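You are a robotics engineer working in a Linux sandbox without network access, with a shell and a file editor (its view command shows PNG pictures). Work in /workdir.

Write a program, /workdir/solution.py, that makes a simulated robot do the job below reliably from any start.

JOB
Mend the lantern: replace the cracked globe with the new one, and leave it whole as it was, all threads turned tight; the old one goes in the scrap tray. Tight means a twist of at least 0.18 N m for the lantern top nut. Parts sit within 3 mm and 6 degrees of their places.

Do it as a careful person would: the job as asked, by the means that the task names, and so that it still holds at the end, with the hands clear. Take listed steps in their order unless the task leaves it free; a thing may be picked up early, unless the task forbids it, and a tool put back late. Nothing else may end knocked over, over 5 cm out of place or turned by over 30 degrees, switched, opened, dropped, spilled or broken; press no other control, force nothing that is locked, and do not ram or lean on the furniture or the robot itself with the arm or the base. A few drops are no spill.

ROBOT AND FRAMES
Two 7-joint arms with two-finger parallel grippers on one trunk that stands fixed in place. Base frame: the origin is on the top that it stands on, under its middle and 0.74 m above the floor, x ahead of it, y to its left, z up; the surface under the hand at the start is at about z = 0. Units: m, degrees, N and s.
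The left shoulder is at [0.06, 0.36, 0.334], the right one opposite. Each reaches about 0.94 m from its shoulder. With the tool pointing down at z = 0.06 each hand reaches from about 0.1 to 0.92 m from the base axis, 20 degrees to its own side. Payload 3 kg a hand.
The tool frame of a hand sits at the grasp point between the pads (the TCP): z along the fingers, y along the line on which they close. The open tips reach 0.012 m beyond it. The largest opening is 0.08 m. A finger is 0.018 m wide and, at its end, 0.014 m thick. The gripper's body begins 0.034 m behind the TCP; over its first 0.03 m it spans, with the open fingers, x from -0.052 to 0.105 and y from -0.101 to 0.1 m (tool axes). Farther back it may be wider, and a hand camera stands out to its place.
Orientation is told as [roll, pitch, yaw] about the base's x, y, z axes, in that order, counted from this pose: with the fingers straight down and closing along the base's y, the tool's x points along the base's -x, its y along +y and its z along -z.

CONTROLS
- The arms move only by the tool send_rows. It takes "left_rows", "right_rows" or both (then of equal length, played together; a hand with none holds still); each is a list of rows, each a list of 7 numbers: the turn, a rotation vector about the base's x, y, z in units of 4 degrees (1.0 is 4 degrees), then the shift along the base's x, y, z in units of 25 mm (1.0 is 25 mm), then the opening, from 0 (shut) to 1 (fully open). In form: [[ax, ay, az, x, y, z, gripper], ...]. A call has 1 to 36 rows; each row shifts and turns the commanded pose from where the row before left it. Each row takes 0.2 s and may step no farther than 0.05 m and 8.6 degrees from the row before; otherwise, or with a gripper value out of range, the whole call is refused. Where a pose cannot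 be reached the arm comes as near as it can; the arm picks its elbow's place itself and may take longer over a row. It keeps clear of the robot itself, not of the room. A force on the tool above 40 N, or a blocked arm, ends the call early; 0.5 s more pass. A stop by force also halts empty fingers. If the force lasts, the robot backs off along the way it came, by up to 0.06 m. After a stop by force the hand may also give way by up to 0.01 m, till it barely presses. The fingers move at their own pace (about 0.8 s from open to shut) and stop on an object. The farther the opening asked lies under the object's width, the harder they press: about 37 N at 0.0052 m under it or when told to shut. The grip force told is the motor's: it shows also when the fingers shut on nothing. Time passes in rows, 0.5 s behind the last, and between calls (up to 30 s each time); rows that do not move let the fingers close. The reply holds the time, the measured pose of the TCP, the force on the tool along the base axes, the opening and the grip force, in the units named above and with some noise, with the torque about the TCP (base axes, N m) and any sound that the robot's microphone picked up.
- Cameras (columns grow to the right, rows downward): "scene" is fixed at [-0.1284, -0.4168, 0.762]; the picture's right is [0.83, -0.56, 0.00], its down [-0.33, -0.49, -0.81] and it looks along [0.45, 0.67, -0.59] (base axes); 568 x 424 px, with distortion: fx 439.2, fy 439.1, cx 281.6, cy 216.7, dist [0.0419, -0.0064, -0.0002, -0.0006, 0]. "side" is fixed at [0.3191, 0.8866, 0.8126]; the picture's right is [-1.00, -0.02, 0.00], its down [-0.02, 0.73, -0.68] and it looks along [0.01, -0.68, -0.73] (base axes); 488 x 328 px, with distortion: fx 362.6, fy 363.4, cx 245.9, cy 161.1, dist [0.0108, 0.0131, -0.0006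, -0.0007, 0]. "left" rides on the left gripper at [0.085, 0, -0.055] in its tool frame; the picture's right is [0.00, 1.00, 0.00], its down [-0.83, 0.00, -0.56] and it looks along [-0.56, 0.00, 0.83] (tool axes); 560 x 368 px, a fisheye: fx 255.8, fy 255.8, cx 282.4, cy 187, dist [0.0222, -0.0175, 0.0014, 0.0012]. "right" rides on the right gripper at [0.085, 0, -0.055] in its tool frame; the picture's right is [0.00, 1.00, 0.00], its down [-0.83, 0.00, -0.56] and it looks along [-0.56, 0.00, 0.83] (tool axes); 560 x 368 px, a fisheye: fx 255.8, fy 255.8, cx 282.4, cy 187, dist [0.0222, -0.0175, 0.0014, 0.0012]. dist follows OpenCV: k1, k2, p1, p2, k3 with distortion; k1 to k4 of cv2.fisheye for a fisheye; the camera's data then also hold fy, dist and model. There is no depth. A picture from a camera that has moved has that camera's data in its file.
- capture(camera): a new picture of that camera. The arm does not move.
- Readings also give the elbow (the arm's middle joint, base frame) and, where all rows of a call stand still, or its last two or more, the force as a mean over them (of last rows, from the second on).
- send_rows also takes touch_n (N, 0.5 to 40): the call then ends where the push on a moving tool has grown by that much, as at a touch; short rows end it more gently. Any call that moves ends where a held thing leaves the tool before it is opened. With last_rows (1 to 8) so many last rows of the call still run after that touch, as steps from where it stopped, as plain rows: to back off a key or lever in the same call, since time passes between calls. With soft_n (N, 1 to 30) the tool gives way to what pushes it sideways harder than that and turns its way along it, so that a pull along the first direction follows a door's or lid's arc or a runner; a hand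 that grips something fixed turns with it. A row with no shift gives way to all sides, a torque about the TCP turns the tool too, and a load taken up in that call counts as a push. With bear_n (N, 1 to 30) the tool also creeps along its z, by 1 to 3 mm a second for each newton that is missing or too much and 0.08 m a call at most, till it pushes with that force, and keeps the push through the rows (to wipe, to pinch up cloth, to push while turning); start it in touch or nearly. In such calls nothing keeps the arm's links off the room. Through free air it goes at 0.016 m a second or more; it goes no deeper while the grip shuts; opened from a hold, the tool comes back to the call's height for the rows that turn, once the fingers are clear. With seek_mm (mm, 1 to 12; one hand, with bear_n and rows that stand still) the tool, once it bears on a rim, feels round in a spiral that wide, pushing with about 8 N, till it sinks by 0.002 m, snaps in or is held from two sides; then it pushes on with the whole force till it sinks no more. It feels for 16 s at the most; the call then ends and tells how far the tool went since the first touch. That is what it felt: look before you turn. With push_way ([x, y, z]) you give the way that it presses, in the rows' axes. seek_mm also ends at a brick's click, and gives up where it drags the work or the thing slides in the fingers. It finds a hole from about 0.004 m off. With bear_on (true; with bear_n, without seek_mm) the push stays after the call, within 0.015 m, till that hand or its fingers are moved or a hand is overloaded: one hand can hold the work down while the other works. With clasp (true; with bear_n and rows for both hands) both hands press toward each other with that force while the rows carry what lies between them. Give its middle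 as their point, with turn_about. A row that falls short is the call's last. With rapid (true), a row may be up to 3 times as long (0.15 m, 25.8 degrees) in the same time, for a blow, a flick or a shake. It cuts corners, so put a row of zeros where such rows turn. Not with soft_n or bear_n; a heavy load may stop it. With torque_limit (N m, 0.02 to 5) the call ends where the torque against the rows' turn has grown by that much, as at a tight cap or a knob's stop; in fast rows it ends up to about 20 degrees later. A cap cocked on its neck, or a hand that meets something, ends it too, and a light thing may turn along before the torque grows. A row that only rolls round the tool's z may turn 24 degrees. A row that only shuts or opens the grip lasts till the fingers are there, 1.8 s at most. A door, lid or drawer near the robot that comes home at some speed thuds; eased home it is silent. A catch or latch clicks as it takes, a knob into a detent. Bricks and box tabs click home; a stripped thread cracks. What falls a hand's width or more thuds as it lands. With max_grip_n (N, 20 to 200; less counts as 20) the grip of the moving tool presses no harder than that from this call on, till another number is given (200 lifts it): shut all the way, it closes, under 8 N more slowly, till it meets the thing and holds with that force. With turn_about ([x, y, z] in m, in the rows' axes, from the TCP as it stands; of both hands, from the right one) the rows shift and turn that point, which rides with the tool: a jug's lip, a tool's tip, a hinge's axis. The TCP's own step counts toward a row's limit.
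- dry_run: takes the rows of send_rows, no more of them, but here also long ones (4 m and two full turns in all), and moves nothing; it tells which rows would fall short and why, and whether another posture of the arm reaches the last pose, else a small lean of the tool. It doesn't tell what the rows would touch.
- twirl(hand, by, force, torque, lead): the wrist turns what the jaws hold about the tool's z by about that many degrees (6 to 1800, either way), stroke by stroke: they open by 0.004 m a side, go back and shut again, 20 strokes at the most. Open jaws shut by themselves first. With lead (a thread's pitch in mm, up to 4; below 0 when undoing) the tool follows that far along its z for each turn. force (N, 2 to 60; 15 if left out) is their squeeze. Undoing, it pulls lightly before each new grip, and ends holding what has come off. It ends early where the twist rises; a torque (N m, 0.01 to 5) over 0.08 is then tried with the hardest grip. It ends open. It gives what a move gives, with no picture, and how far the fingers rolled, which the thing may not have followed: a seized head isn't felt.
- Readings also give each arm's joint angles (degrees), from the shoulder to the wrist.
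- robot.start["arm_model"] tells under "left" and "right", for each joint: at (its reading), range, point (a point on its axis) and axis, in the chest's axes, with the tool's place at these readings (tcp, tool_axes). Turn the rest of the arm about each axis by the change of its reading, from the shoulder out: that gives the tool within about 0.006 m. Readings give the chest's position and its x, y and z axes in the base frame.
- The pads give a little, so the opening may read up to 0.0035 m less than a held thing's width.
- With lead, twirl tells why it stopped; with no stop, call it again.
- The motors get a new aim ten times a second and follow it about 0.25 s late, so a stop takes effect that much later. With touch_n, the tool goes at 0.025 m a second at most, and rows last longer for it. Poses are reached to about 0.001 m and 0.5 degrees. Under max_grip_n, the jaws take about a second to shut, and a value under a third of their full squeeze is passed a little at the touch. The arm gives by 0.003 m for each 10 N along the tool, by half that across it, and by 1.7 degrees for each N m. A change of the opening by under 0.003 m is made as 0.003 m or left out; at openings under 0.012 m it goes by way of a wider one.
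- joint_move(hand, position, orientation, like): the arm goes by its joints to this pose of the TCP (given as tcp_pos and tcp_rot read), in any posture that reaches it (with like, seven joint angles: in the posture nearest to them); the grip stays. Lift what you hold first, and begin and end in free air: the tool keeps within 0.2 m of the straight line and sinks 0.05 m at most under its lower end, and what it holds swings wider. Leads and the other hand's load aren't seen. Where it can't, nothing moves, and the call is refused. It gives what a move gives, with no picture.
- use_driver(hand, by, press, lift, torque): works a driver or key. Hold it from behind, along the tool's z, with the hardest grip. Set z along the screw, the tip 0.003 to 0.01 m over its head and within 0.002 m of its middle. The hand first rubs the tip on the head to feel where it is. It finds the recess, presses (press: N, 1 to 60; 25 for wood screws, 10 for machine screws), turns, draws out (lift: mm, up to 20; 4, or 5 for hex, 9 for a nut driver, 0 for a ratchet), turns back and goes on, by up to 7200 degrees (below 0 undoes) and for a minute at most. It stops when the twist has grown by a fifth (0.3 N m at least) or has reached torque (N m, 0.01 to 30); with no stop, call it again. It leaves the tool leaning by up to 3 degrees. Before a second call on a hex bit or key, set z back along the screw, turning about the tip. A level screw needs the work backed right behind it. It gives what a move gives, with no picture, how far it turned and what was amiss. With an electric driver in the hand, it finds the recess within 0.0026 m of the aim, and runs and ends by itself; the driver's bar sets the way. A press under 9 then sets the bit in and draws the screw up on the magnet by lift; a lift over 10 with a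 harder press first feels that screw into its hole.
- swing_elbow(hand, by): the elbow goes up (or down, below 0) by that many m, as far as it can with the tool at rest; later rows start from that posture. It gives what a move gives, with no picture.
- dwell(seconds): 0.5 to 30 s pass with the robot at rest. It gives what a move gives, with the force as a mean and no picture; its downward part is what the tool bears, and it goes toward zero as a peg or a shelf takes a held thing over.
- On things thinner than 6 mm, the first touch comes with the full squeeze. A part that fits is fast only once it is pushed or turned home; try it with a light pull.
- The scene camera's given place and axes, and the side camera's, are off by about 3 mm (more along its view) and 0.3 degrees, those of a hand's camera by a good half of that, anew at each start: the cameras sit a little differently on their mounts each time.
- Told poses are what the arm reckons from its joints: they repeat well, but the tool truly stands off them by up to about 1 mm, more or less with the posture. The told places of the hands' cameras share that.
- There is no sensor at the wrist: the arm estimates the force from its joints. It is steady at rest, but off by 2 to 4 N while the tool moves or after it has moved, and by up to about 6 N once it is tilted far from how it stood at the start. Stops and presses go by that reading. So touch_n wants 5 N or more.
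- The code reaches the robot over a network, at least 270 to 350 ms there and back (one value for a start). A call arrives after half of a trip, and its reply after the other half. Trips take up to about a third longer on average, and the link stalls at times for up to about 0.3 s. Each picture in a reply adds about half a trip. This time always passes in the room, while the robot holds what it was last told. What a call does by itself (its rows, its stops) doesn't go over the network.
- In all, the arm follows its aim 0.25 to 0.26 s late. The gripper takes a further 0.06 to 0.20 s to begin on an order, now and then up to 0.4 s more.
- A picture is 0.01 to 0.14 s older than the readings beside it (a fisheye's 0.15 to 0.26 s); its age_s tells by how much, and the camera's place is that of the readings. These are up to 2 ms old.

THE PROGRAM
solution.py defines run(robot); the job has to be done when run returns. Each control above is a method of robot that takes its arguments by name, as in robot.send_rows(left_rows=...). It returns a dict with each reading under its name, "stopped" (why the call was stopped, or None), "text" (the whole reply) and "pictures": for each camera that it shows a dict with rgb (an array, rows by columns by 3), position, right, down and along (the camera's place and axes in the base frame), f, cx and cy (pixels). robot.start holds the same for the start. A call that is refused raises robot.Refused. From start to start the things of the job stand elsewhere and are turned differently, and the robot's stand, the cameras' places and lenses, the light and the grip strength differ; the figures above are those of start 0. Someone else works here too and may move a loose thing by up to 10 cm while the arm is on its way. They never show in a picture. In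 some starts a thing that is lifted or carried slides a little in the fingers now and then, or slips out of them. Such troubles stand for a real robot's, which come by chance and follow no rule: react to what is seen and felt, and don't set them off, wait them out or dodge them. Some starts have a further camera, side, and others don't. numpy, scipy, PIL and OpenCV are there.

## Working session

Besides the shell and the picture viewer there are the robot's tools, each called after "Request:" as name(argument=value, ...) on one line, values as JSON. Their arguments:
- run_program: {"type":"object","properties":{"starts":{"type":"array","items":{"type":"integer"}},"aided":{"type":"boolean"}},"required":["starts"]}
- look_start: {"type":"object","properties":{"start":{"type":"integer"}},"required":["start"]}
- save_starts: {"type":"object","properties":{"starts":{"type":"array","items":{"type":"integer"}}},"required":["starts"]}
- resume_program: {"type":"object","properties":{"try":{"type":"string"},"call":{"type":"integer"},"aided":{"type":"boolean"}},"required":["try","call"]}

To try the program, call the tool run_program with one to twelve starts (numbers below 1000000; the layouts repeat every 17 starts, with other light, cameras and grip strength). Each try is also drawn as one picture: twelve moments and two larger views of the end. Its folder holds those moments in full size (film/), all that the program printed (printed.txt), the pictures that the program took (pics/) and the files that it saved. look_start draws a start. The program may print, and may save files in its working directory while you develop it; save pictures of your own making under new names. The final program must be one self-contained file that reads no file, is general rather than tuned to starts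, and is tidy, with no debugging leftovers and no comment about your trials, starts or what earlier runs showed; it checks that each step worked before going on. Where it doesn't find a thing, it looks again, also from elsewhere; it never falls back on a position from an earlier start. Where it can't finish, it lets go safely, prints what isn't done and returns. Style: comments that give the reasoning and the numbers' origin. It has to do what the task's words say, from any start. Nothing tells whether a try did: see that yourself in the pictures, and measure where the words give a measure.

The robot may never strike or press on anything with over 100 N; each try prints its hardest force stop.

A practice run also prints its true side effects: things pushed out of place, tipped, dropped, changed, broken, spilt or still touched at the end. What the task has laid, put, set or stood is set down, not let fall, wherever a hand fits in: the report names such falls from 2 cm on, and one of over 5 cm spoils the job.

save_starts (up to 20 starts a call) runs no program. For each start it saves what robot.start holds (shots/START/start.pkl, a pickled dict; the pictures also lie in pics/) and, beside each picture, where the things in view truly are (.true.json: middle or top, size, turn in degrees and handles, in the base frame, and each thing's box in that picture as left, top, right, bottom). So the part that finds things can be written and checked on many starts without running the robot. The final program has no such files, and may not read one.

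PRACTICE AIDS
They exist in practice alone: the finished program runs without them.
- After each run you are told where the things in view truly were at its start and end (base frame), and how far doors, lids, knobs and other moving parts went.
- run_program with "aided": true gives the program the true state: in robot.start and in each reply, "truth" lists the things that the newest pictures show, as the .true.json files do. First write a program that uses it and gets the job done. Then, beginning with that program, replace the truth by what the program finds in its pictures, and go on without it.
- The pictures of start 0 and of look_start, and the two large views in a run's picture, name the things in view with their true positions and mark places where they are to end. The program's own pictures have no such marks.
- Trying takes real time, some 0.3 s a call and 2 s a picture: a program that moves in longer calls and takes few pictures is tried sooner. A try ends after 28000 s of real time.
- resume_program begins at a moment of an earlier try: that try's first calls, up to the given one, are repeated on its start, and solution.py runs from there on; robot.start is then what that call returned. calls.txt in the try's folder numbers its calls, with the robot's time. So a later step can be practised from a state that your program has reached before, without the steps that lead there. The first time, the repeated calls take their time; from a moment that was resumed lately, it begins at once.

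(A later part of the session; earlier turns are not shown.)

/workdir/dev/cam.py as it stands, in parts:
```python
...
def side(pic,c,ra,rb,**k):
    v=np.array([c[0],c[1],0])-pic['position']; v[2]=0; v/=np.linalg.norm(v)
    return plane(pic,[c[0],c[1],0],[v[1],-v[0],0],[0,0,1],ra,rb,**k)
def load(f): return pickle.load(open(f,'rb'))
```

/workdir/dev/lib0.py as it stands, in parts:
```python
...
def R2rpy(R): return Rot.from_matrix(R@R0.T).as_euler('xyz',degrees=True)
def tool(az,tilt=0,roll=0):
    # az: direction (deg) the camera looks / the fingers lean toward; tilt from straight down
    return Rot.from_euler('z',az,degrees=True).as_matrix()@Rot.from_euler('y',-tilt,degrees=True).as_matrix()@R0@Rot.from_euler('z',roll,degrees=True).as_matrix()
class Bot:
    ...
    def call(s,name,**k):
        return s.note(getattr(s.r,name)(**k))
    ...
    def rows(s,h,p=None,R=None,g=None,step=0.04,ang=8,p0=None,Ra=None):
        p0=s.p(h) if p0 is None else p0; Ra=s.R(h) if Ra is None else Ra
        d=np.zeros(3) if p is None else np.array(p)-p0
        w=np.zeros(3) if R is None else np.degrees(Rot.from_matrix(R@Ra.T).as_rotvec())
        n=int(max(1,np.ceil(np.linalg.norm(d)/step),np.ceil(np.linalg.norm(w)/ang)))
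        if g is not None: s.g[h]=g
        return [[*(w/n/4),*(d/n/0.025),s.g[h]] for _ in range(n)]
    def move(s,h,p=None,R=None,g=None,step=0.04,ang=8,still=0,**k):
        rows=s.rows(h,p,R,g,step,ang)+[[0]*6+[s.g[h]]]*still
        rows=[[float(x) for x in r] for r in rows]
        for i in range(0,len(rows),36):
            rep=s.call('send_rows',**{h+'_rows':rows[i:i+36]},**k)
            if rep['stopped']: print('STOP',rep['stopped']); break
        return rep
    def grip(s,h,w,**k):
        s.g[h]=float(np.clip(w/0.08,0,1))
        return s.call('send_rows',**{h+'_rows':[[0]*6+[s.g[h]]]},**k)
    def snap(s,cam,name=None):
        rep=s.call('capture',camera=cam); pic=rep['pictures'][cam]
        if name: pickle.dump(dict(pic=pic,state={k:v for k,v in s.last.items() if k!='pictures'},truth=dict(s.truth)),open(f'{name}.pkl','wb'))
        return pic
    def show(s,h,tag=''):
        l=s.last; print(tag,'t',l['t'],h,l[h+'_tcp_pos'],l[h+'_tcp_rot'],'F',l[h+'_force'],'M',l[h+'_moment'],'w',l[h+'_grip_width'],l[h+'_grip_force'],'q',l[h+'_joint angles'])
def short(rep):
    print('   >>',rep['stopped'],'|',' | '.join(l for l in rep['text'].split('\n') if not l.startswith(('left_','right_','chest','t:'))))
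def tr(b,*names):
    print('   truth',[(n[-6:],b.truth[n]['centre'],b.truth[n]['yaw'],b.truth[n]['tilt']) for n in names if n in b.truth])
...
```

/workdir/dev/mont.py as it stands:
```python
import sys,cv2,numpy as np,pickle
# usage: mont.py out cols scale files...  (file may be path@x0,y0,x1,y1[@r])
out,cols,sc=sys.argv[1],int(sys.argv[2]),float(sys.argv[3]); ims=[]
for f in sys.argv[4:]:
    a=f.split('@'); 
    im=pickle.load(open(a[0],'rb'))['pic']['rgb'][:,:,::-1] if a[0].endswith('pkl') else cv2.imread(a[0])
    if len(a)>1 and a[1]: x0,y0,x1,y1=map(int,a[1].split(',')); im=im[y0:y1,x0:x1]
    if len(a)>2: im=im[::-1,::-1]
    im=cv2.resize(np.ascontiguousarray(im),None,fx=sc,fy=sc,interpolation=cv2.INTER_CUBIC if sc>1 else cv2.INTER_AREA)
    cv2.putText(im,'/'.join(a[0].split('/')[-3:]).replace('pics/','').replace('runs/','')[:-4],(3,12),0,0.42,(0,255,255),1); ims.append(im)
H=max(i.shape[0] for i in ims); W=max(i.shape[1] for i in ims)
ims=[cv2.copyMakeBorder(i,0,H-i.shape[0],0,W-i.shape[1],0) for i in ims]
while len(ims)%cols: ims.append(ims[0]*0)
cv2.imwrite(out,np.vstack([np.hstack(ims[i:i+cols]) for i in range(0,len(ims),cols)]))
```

View /workdir/dev/a.png

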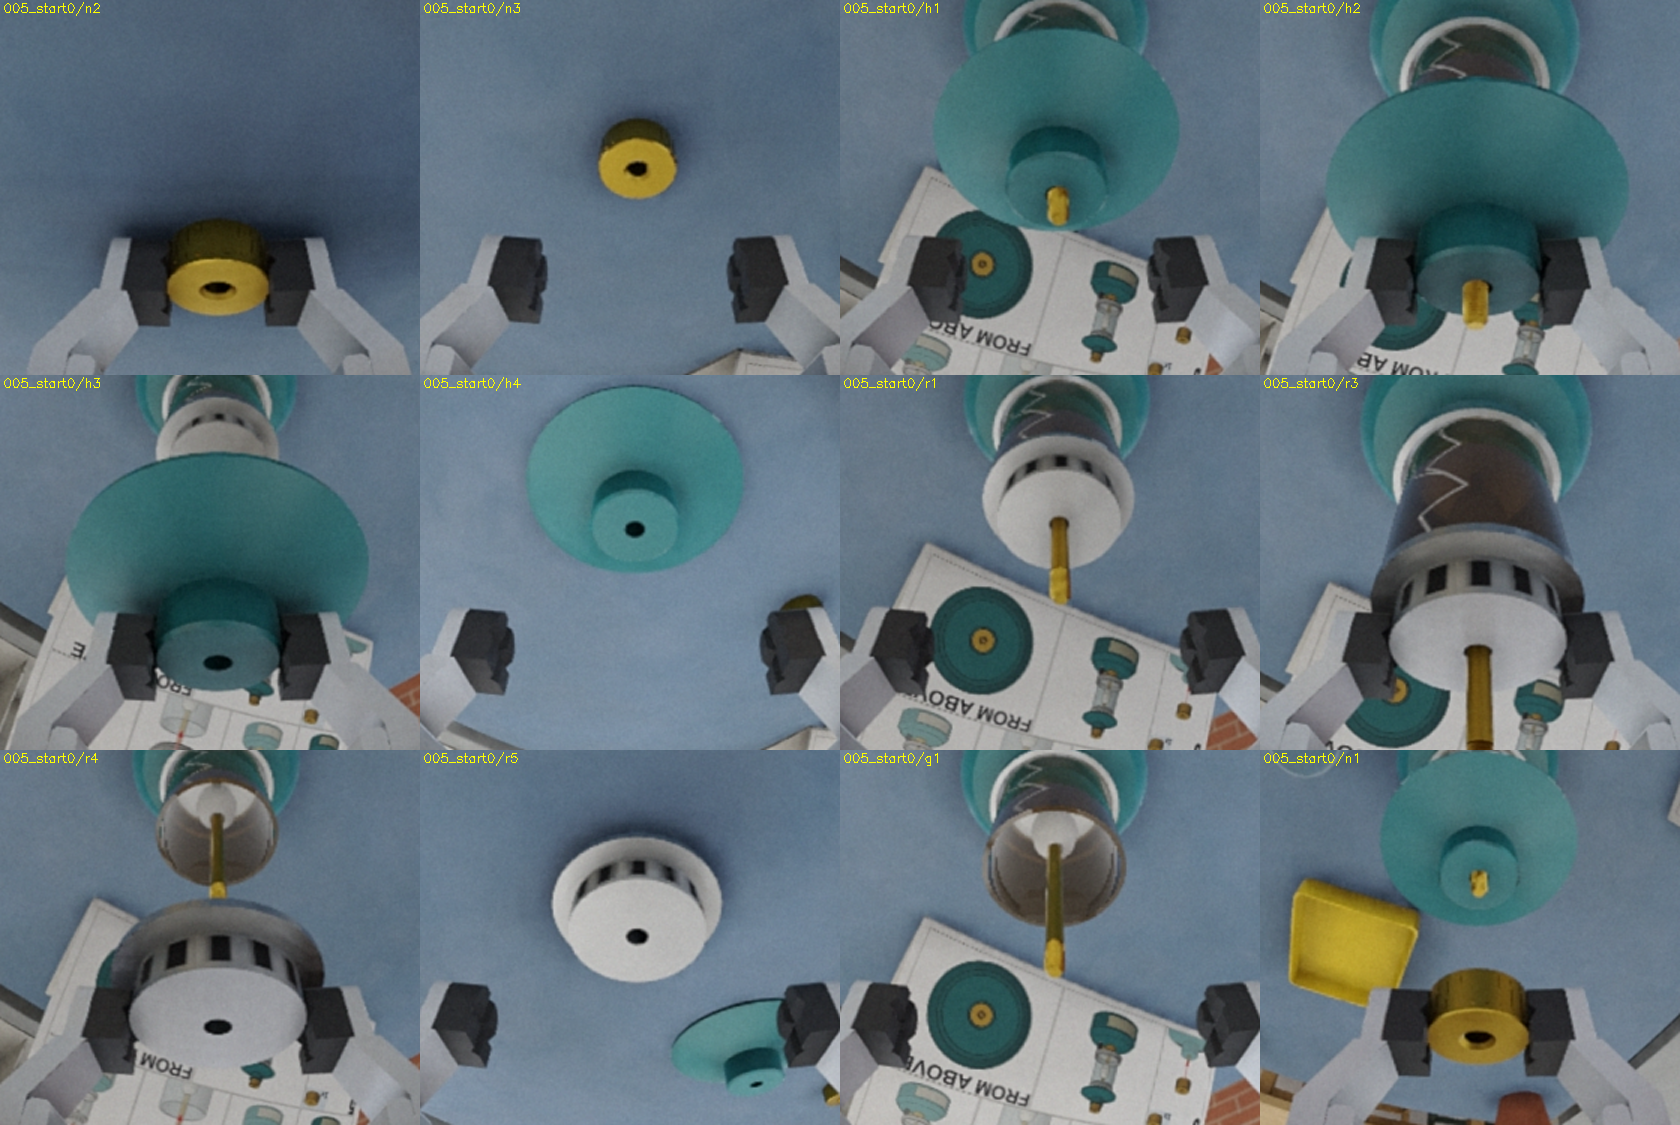

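```bash
cd /workdir; cat > dev/kin.py <<'EOF'
import numpy as np
from scipy.spatial.transform import Rotation as Rot
def rodr(a,t):
    K=np.array([[0,-a[2],a[1]],[a[2],0,-a[0]],[-a[1],a[0],0]]); return np.eye(3)+np.sin(t)*K+(1-np.cos(t))*K@K
class Arm:
    def __init__(s,start,h):
        m=start['arm_model'][h]; C=np.array(start['chest axes']).T; c=np.array(start['chest position'])
        s.at=np.radians(m['at']); s.lim=np.radians(m['range']); s.pt=np.array(m['point'])@C.T+c
        s.ax=np.array(m['axis'])@C.T; s.ax/=np.linalg.norm(s.ax,axis=1)[:,None]
        s.tcp=C@np.array(m['tcp'])+c; s.R=C@np.array(m['tool_axes']).T
    def fk(s,q):
        R=np.eye(3); t=np.zeros(3); P=np.empty((7,3)); A=np.empty((7,3))
        for i in range(7):
            P[i]=R@s.pt[i]+t; A[i]=R@s.ax[i]
            R=R@rodr(s.ax[i],q[i]-s.at[i]); t=P[i]-R@s.pt[i]
        return R@s.tcp+t,R@s.R,P,A
    def ik(s,p,R,q,rest=None,it=60):
        q=np.array(q,float); mid=s.lim.mean(1) if rest is None else rest; half=np.diff(s.lim)[:,0]/2
        for k in range(it):
            pp,RR,P,A=s.fk(q); e=np.r_[p-pp,0.3*Rot.from_matrix(R@RR.T).as_rotvec()]
            J=np.vstack([np.cross(A,pp-P).T,0.3*A.T]); Ji=J.T@np.linalg.inv(J@J.T+1e-4*np.eye(6))
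            u=(q-s.lim.mean(1))/half
            g=-(0.15*(q-mid)/half*(np.array([0,0,1,0,1,0,0]))+0.5*u**7)*(k<it-8)
            dq=Ji@e+(np.eye(7)-Ji@J)@g; dq*=min(1,0.4/np.abs(dq).max().clip(1e-9))
            q=np.clip(q+dq,s.lim[:,0],s.lim[:,1])
        return q,np.linalg.norm(e),np.degrees(np.minimum(q-s.lim[:,0],s.lim[:,1]-q).min())
EOF
cd dev; python3 -c "
from kin import *; from lib0 import *; import pickle
st=pickle.load(open('../shots/0/start.pkl','rb'))
np.set_printoptions(precision=3,suppress=True,linewidth=200)
a=Arm(st,'right'); p,R,P,A=a.fk(np.radians([29.4,19.3,-4.5,155.1,15.5,5.9,-35.1])); print(p,R2rpy(R))
for h in('left','right'):
  a=Arm(st,h)
  for L in ([0.193,0.136,0.135],[0.3,0.1,0.135],[0.548,0.17,0.135],[0.27,-0.16,0.06]):
    sh=a.pt[1]; az0=np.degrees(np.arctan2(L[1]-sh[1],L[0]-sh[0])); out=[]
    for d in range(0,360,30):
        best=None
        for q7 in (-160,-45,70):
            q0=np.radians([az0*(1 if h=='right' else -1),10,0,120,0,55,q7])
            q,e,m=a.ik(np.array(L),tool(az0+d,-45),q0)
            if e<1e-3 and (best is None or m>best[1]): best=(q,m)
        out.append(f'{d}:'+('--' if best is None else f'{best[1]:.0f}'))
        if d==0 and best: q00=np.degrees(best[0]).round()
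    print(h,L,round(az0),' '.join(out),q00)
"
```

```text
[ 0.421 -0.219  0.024] [ 0.094 -0.001 44.802]
left [0.193, 0.136, 0.135] -59 0:24 30:21 60:14 90:5 120:-- 150:-- 180:-- 210:-- 240:-- 270:5 300:14 330:21 [ 58.   2.   1. 150.  -0.  72.   0.]
left [0.3, 0.1, 0.135] -47 0:42 30:39 60:30 90:20 120:10 150:10 180:6 210:8 240:10 270:20 300:30 330:39 [ 50.  14.  -3. 132.   1.  78.  -1.]
left [0.548, 0.17, 0.135] -21 0:60 30:63 60:64 90:50 120:39 150:36 180:26 210:36 240:39 270:50 300:64 330:63 [22. 39. -1. 92.  0. 95. -0.]
left [0.27, -0.16, 0.06] -68 0:46 30:49 60:56 90:59 120:49 150:40 180:16 210:40 240:49 270:59 300:56 330:49 [68. 53. -0. 78.  0. 94. -0.]
right [0.193, 0.136, 0.135] 75 0:62 30:65 60:62 90:48 120:37 150:35 180:25 210:35 240:37 270:48 300:62 330:65 [75. 37.  1. 95. -0. 93.  0.]
right [0.3, 0.1, 0.135] 62 0:61 30:64 60:63 90:49 120:38 150:36 180:25 210:36 240:38 270:49 300:63 330:64 [63. 38. -0. 93.  0. 94. -0.]
right [0.548, 0.17, 0.135] 47 0:-- 30:-- 60:-- 90:47 120:56 150:34 180:39 210:40 240:49 270:48 300:-- 330:-- [63. 38. -0. 93.  0. 94. -0.]
right [0.27, -0.16, 0.06] 44 0:30 30:28 60:22 90:14 120:7 150:2 180:-- 210:2 240:7 270:14 300:22 330:28 [ 47.  18.  -3. 144.   1.  63.  -1.]
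```

```bash
cd /workdir; tail -1 runs/005_start0/calls.txt; cat > dev/e5.py <<'EOF'
def run(robot):
    b=Bot(robot); h='right'; N=('gas lantern base','cracked globe','new globe')
    c=np.array([0.33,0.187,0]); up=lambda z:np.array([0,0,z])
    b.move(h,c+up(0.28),tool(20,-45),g=1,still=1); b.show(h); b.snap(h,'g2')
    R=tool(20,-45); back=-R[:,2]
    b.move(h,c+up(0.135)+back*0.06,R,still=1); b.show(h); b.snap(h,'g3')
    short(b.move(h,c+up(0.135),R,step=0.005,touch_n=6)); b.show(h); b.snap(h,'g4')
    b.grip(h,0,max_grip_n=20); b.show(h); b.snap(h,'g5'); tr(b,*N)
    b.move(h,c+up(0.275),R,step=0.01,still=1); b.show(h); b.snap(h,'g6'); tr(b,*N)
    t=np.array([0.27,-0.06,0])
    b.move(h,t+up(0.275),R); b.move(h,t+up(0.08),R); b.show(h)
    short(b.move(h,t+up(0.05),step=0.004,touch_n=6)); b.show(h); b.snap(h,'g7'); b.grip(h,0.08); b.move(h,b.p(h)+back*0.06,still=1); b.snap(h,'g8'); tr(b,*N)
    b.move(h,t+up(0.3),tool(45)); b.move(h,c+up(0.3)); b.move(h,c+up(0.2),still=1); b.snap(h,'l1')
    b.move(h,c+up(0.3)); b.move(h,[0.45,-0.1,0.36],tool(-90)); b.show(h)
    # left hand looks sideways
    short(b.call('joint_move',hand='left',position=[0.45,0.17,0.40],orientation=list(R2rpy(tool(-90,62))))); b.show('left')
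    P={'nut':np.array([0.441,0.021,0.0135]),'hood':np.array([0.451,-0.10,0.0255]),'ring':np.array([0.421,-0.22,0.024])}
    for n,p in P.items():
        b.move(h,p+up(0.08),tool(45),g=0.8); b.move(h,p,step=0.01,still=1); b.grip(h,0); 
        b.move(h,[0.45,-0.05,0.36],tool(90)) if 0 else b.move(h,[0.45,-0.05,0.36],tool(90))
        b.move(h,[0.45,0.06,0.36],still=1); b.snap('left',n+'_s1'); b.snap(h,n+'_s1r')
        b.move(h,[0.45,0.08,0.45],still=1); b.snap('left',n+'_s2')
        b.move(h,[0.45,-0.05,0.36]); b.move(h,p+up(0.05),tool(45)); b.move(h,p-up(0.005),step=0.004,touch_n=6); b.grip(h,0.07); b.move(h,p+up(0.08))
EOF
cat dev/lib0.py dev/e5.py > solution.py
```

```text
68 293.6 s capture
```

Request:
resume_program(try="005_start0", call=68, aided=true)

```text
start 0: the program ran to its end; ended at 415 s after 66 calls; force stops 1, the hardest at 40 N; side effects: none; picture: runs/006_start0/film.png
truly, at the start (base frame, m): gas lantern base middle [0.329, 0.187, 0.099], turned -11.0 degrees; new globe middle [0.209, 0.178, 0.035], turned -62.0 degrees; lantern hood middle [0.329, 0.187, 0.174], turned -11.0 degrees; lantern top nut middle [0.329, 0.187, 0.193], turned -11.0 degrees; cracked globe middle [0.329, 0.187, 0.112], turned -11.0 degrees; scrap tray top [0.27, -0.06, 0.004], turned -90.0 degrees; leaflet middle [0.567, 0.426, 0.133], turned -78.0 degrees
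truly, at the end (base frame, m): gas lantern base middle [0.33, 0.187, 0.099], turned -8.0 degrees; new globe middle [0.209, 0.178, 0.035], turned -62.0 degrees; vent ring middle [0.423, -0.221, 0.011], turned -6.0 degrees; lantern hood middle [0.452, -0.1, 0.013], turned -7.0 degrees; lantern top nut middle [0.441, 0.021, 0.007], turned -99.0 degrees; cracked globe middle [0.268, -0.06, 0.039], turned -8.0 degrees; scrap tray top [0.27, -0.06, 0.004], turned -90.0 degrees; scrap tray middle [0.27, -0.06, 0.015], turned -90.0 degrees; potted parsley middle [0.629, -0.378, 0.121], turned -69.0 degrees; leaflet middle [0.567, 0.426, 0.133], turned -78.0 degrees
, 48.1, 8.7, 76.8, 19.0, 92.8, 31.9]
 t 305.0 right [0.3308, 0.1873, 0.1355] [0.0, 44.8, 20.3] F [0.2, 2.2, 0.0] M [-0.14, -0.05, 0.2] w 0.0552 17.9 q [49.3, 48.4, 8.7, 76.3, 18.7, 93.1, 31.6]
   truth [('n base', [0.33, 0.187, 0.099], -8.0, 0), (' globe', [0.329, 0.187, 0.112], -8.0, 0), (' globe', [0.209, 0.178, 0.035], -62.0, 0)]
 t 309.3 right [0.3294, 0.1869, 0.2758] [0.6, 45.0, 20.2] F [1.3, 1.6, -1.0] M [-0.07, -0.04, 0.07] w 0.0552 17.5 q [47.5, 39.0, 10.6, 72.0, 20.4, 105.7, 37.1]
   truth [('n base', [0.33, 0.187, 0.099], -8.0, 0), (' globe', [0.328, 0.186, 0.252], -8.0, 0), (' globe', [0.209, 0.178, 0.035], -62.0, 0)]
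 t 313.9 right [0.2715, -0.0599, 0.0806] [-0.1, 45.0, 19.7] F [0.0, 0.9, 0.5] M [-0.07, -0.21, 0.18] w 0.0552 17.5 q [41.8, 21.3, 4.4, 133.3, 18.3, 68.1, 13.3]
STOP stopped in row 7 (right hand): the force on the tool changed by as much as was asked; the commanded pose now lies on the row's line, as far along as the tool got
   >> stopped in row 7 (right hand): the force on the tool changed by as much as was asked; the commanded pose now lies on the row's line, as far along as the tool got | right joints allow a turn about the tool's z of: [110.0, -280.0] | stopped in row 7 (right hand): the force on the tool changed by as much as was asked; the commanded pose now lies on the row's line, as far along as the tool got
 t 316.1 right [0.2696, -0.0592, 0.0629] [-0.1, 45.0, 19.7] F [-0.4, 1.3, 0.8] M [-0.06, -0.15, 0.32] w 0.0552 17.2 q [41.9, 23.8, 4.6, 133.0, 18.5, 66.0, 12.8]
   truth [('n base', [0.33, 0.187, 0.099], -8.0, 0), (' globe', [0.268, -0.06, 0.039], -8.0, 0), (' globe', [0.209, 0.178, 0.035], -62.0, 0)]
 t 332.6 right [0.4509, -0.0998, 0.3602] [0.0, 0.3, -89.8] F [-1.3, 0.6, -0.1] M [0.07, 0.1, 0.16] w 0.08 0.1 q [11.4, -15.8, 20.7, 130.6, 6.4, 64.2, 118.3]
   >> None | 
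 t 336.0 left [0.4497, 0.1697, 0.4002] [0.4, -62.0, -90.4] F [3.6, -0.1, 2.2] M [-0.1, 0.14, -0.3] w 0.08 0.1 q [51.2, -35.0, -39.6, 148.3, 49.9, 53.3, -105.3]
STOP stopped in row 14 (right hand): the force on the tool passed its limit at 40 N (the readings are from after the stop); the commanded pose is now the measured one
STOP stopped in row 14 (right hand): the force on the tool changed by as much as was asked; the commanded pose now lies on the row's line, as far along as the tool got
STOP stopped in row 14 (right hand): the force on the tool changed by as much as was asked; the commanded pose now lies on the row's line, as far along as the tool got
```

```bash
cd /workdir; R=runs/006_start0; python3 dev/mont.py dev/a.png 3 1 $R/{g3,g5,g6,g8,l1,hood_s1}.pkl; cd dev; python3 -c "
from cam import *
R='../runs/006_start0/'; rows=[]
for s in ('s1','s2'):
    r=[]
    for n in ('nut','hood','ring'):
        d=load(R+f'{n}_{s}.pkl'); p=np.array(d['state']['right_tcp_pos']); 
        pic=dict(d['pic']); pic['position']=pic['position']-[0,0,p[2]]; 
        r.append(side(pic,p,(-0.05,0.05),(-0.04,0.015),px=0.0002,grid=0.005 if 0 else 0.01)[:270,:495]); print(n,s,p,d['pic']['position'])
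    rows.append(np.hstack(r))
cv2.imwrite('b.png',np.vstack(rows))
"
```

```text
nut s1 [0.4508 0.0604 0.3604] [0.4499 0.2593 0.3502]
hood s1 [0.4501 0.0599 0.3597] [0.4499 0.2592 0.3502]
ring s1 [0.4497 0.0601 0.3589] [0.4499 0.259  0.3503]
nut s2 [0.4496 0.0795 0.4503] [0.4499 0.2592 0.3502]
hood s2 [0.4497 0.0798 0.4494] [0.4499 0.2592 0.3502]
ring s2 [0.45   0.0801 0.451 ] [0.4498 0.2591 0.3503]
```

View /workdir/dev/a.png

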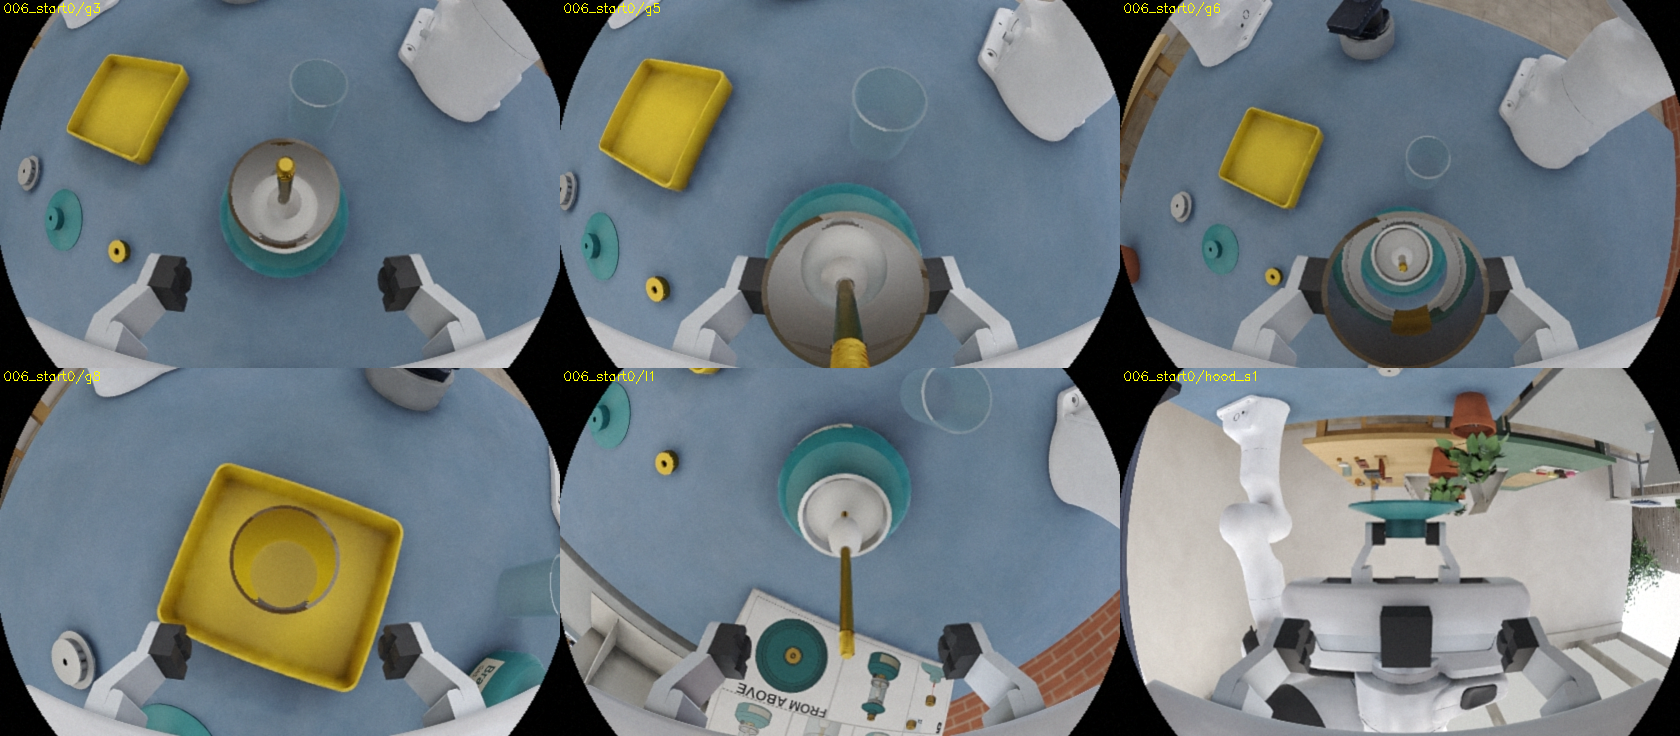

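View /workdir/dev/b.png

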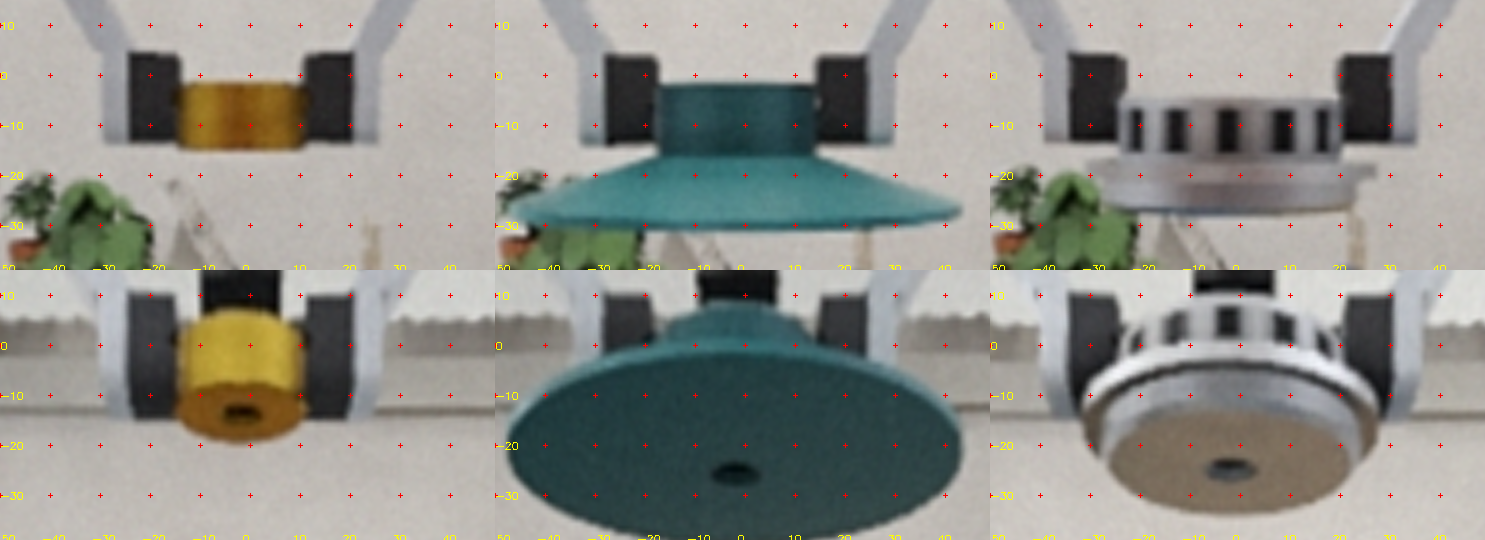

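```bash
cd /workdir; cat > dev/e6.py <<'EOF'
def run(robot):
    b=Bot(robot); up=lambda z:np.array([0,0,z])
    c=np.array(b.truth['gas lantern base']['centre']); c[2]=0
    b.move('left',[0.42,0.45,0.42],tool(15,-25),still=1); b.snap('left','s0')
    b.move('left',[0.20,0.80,0.45],tool(72)); b.show('left')
    h='right'
    for i,(p,az,t) in enumerate([([0.50,-0.10,0.36],30,-30),([0.27,-0.02,0.36],45,-30),([0.30,0.22,0.36],50,-30),([0.50,0.16,0.38],45,-20)]):
        b.move(h,p,tool(az,t),still=1); b.show(h); b.snap(h,f's{i+1}')
    az0=np.degrees(np.arctan2(c[1]+0.36,c[0]-0.06))
    b.move(h,c+up(0.30),tool(az0))
    for i,(z,d,t) in enumerate([(0.235,-70,0),(0.235,0,-35),(0.215,20,0),(0.235,110,0),(0.215,190,0),(0.24,140,-30),(0.29,45,0)]):
        b.move(h,c+up(0.26),tool(az0+d,t)); b.move(h,c+up(z),tool(az0+d,t),still=1); b.show(h); b.snap(h,f'c{i}')
EOF
cat dev/lib0.py dev/e6.py > solution.py
```

```text
(no output)
```

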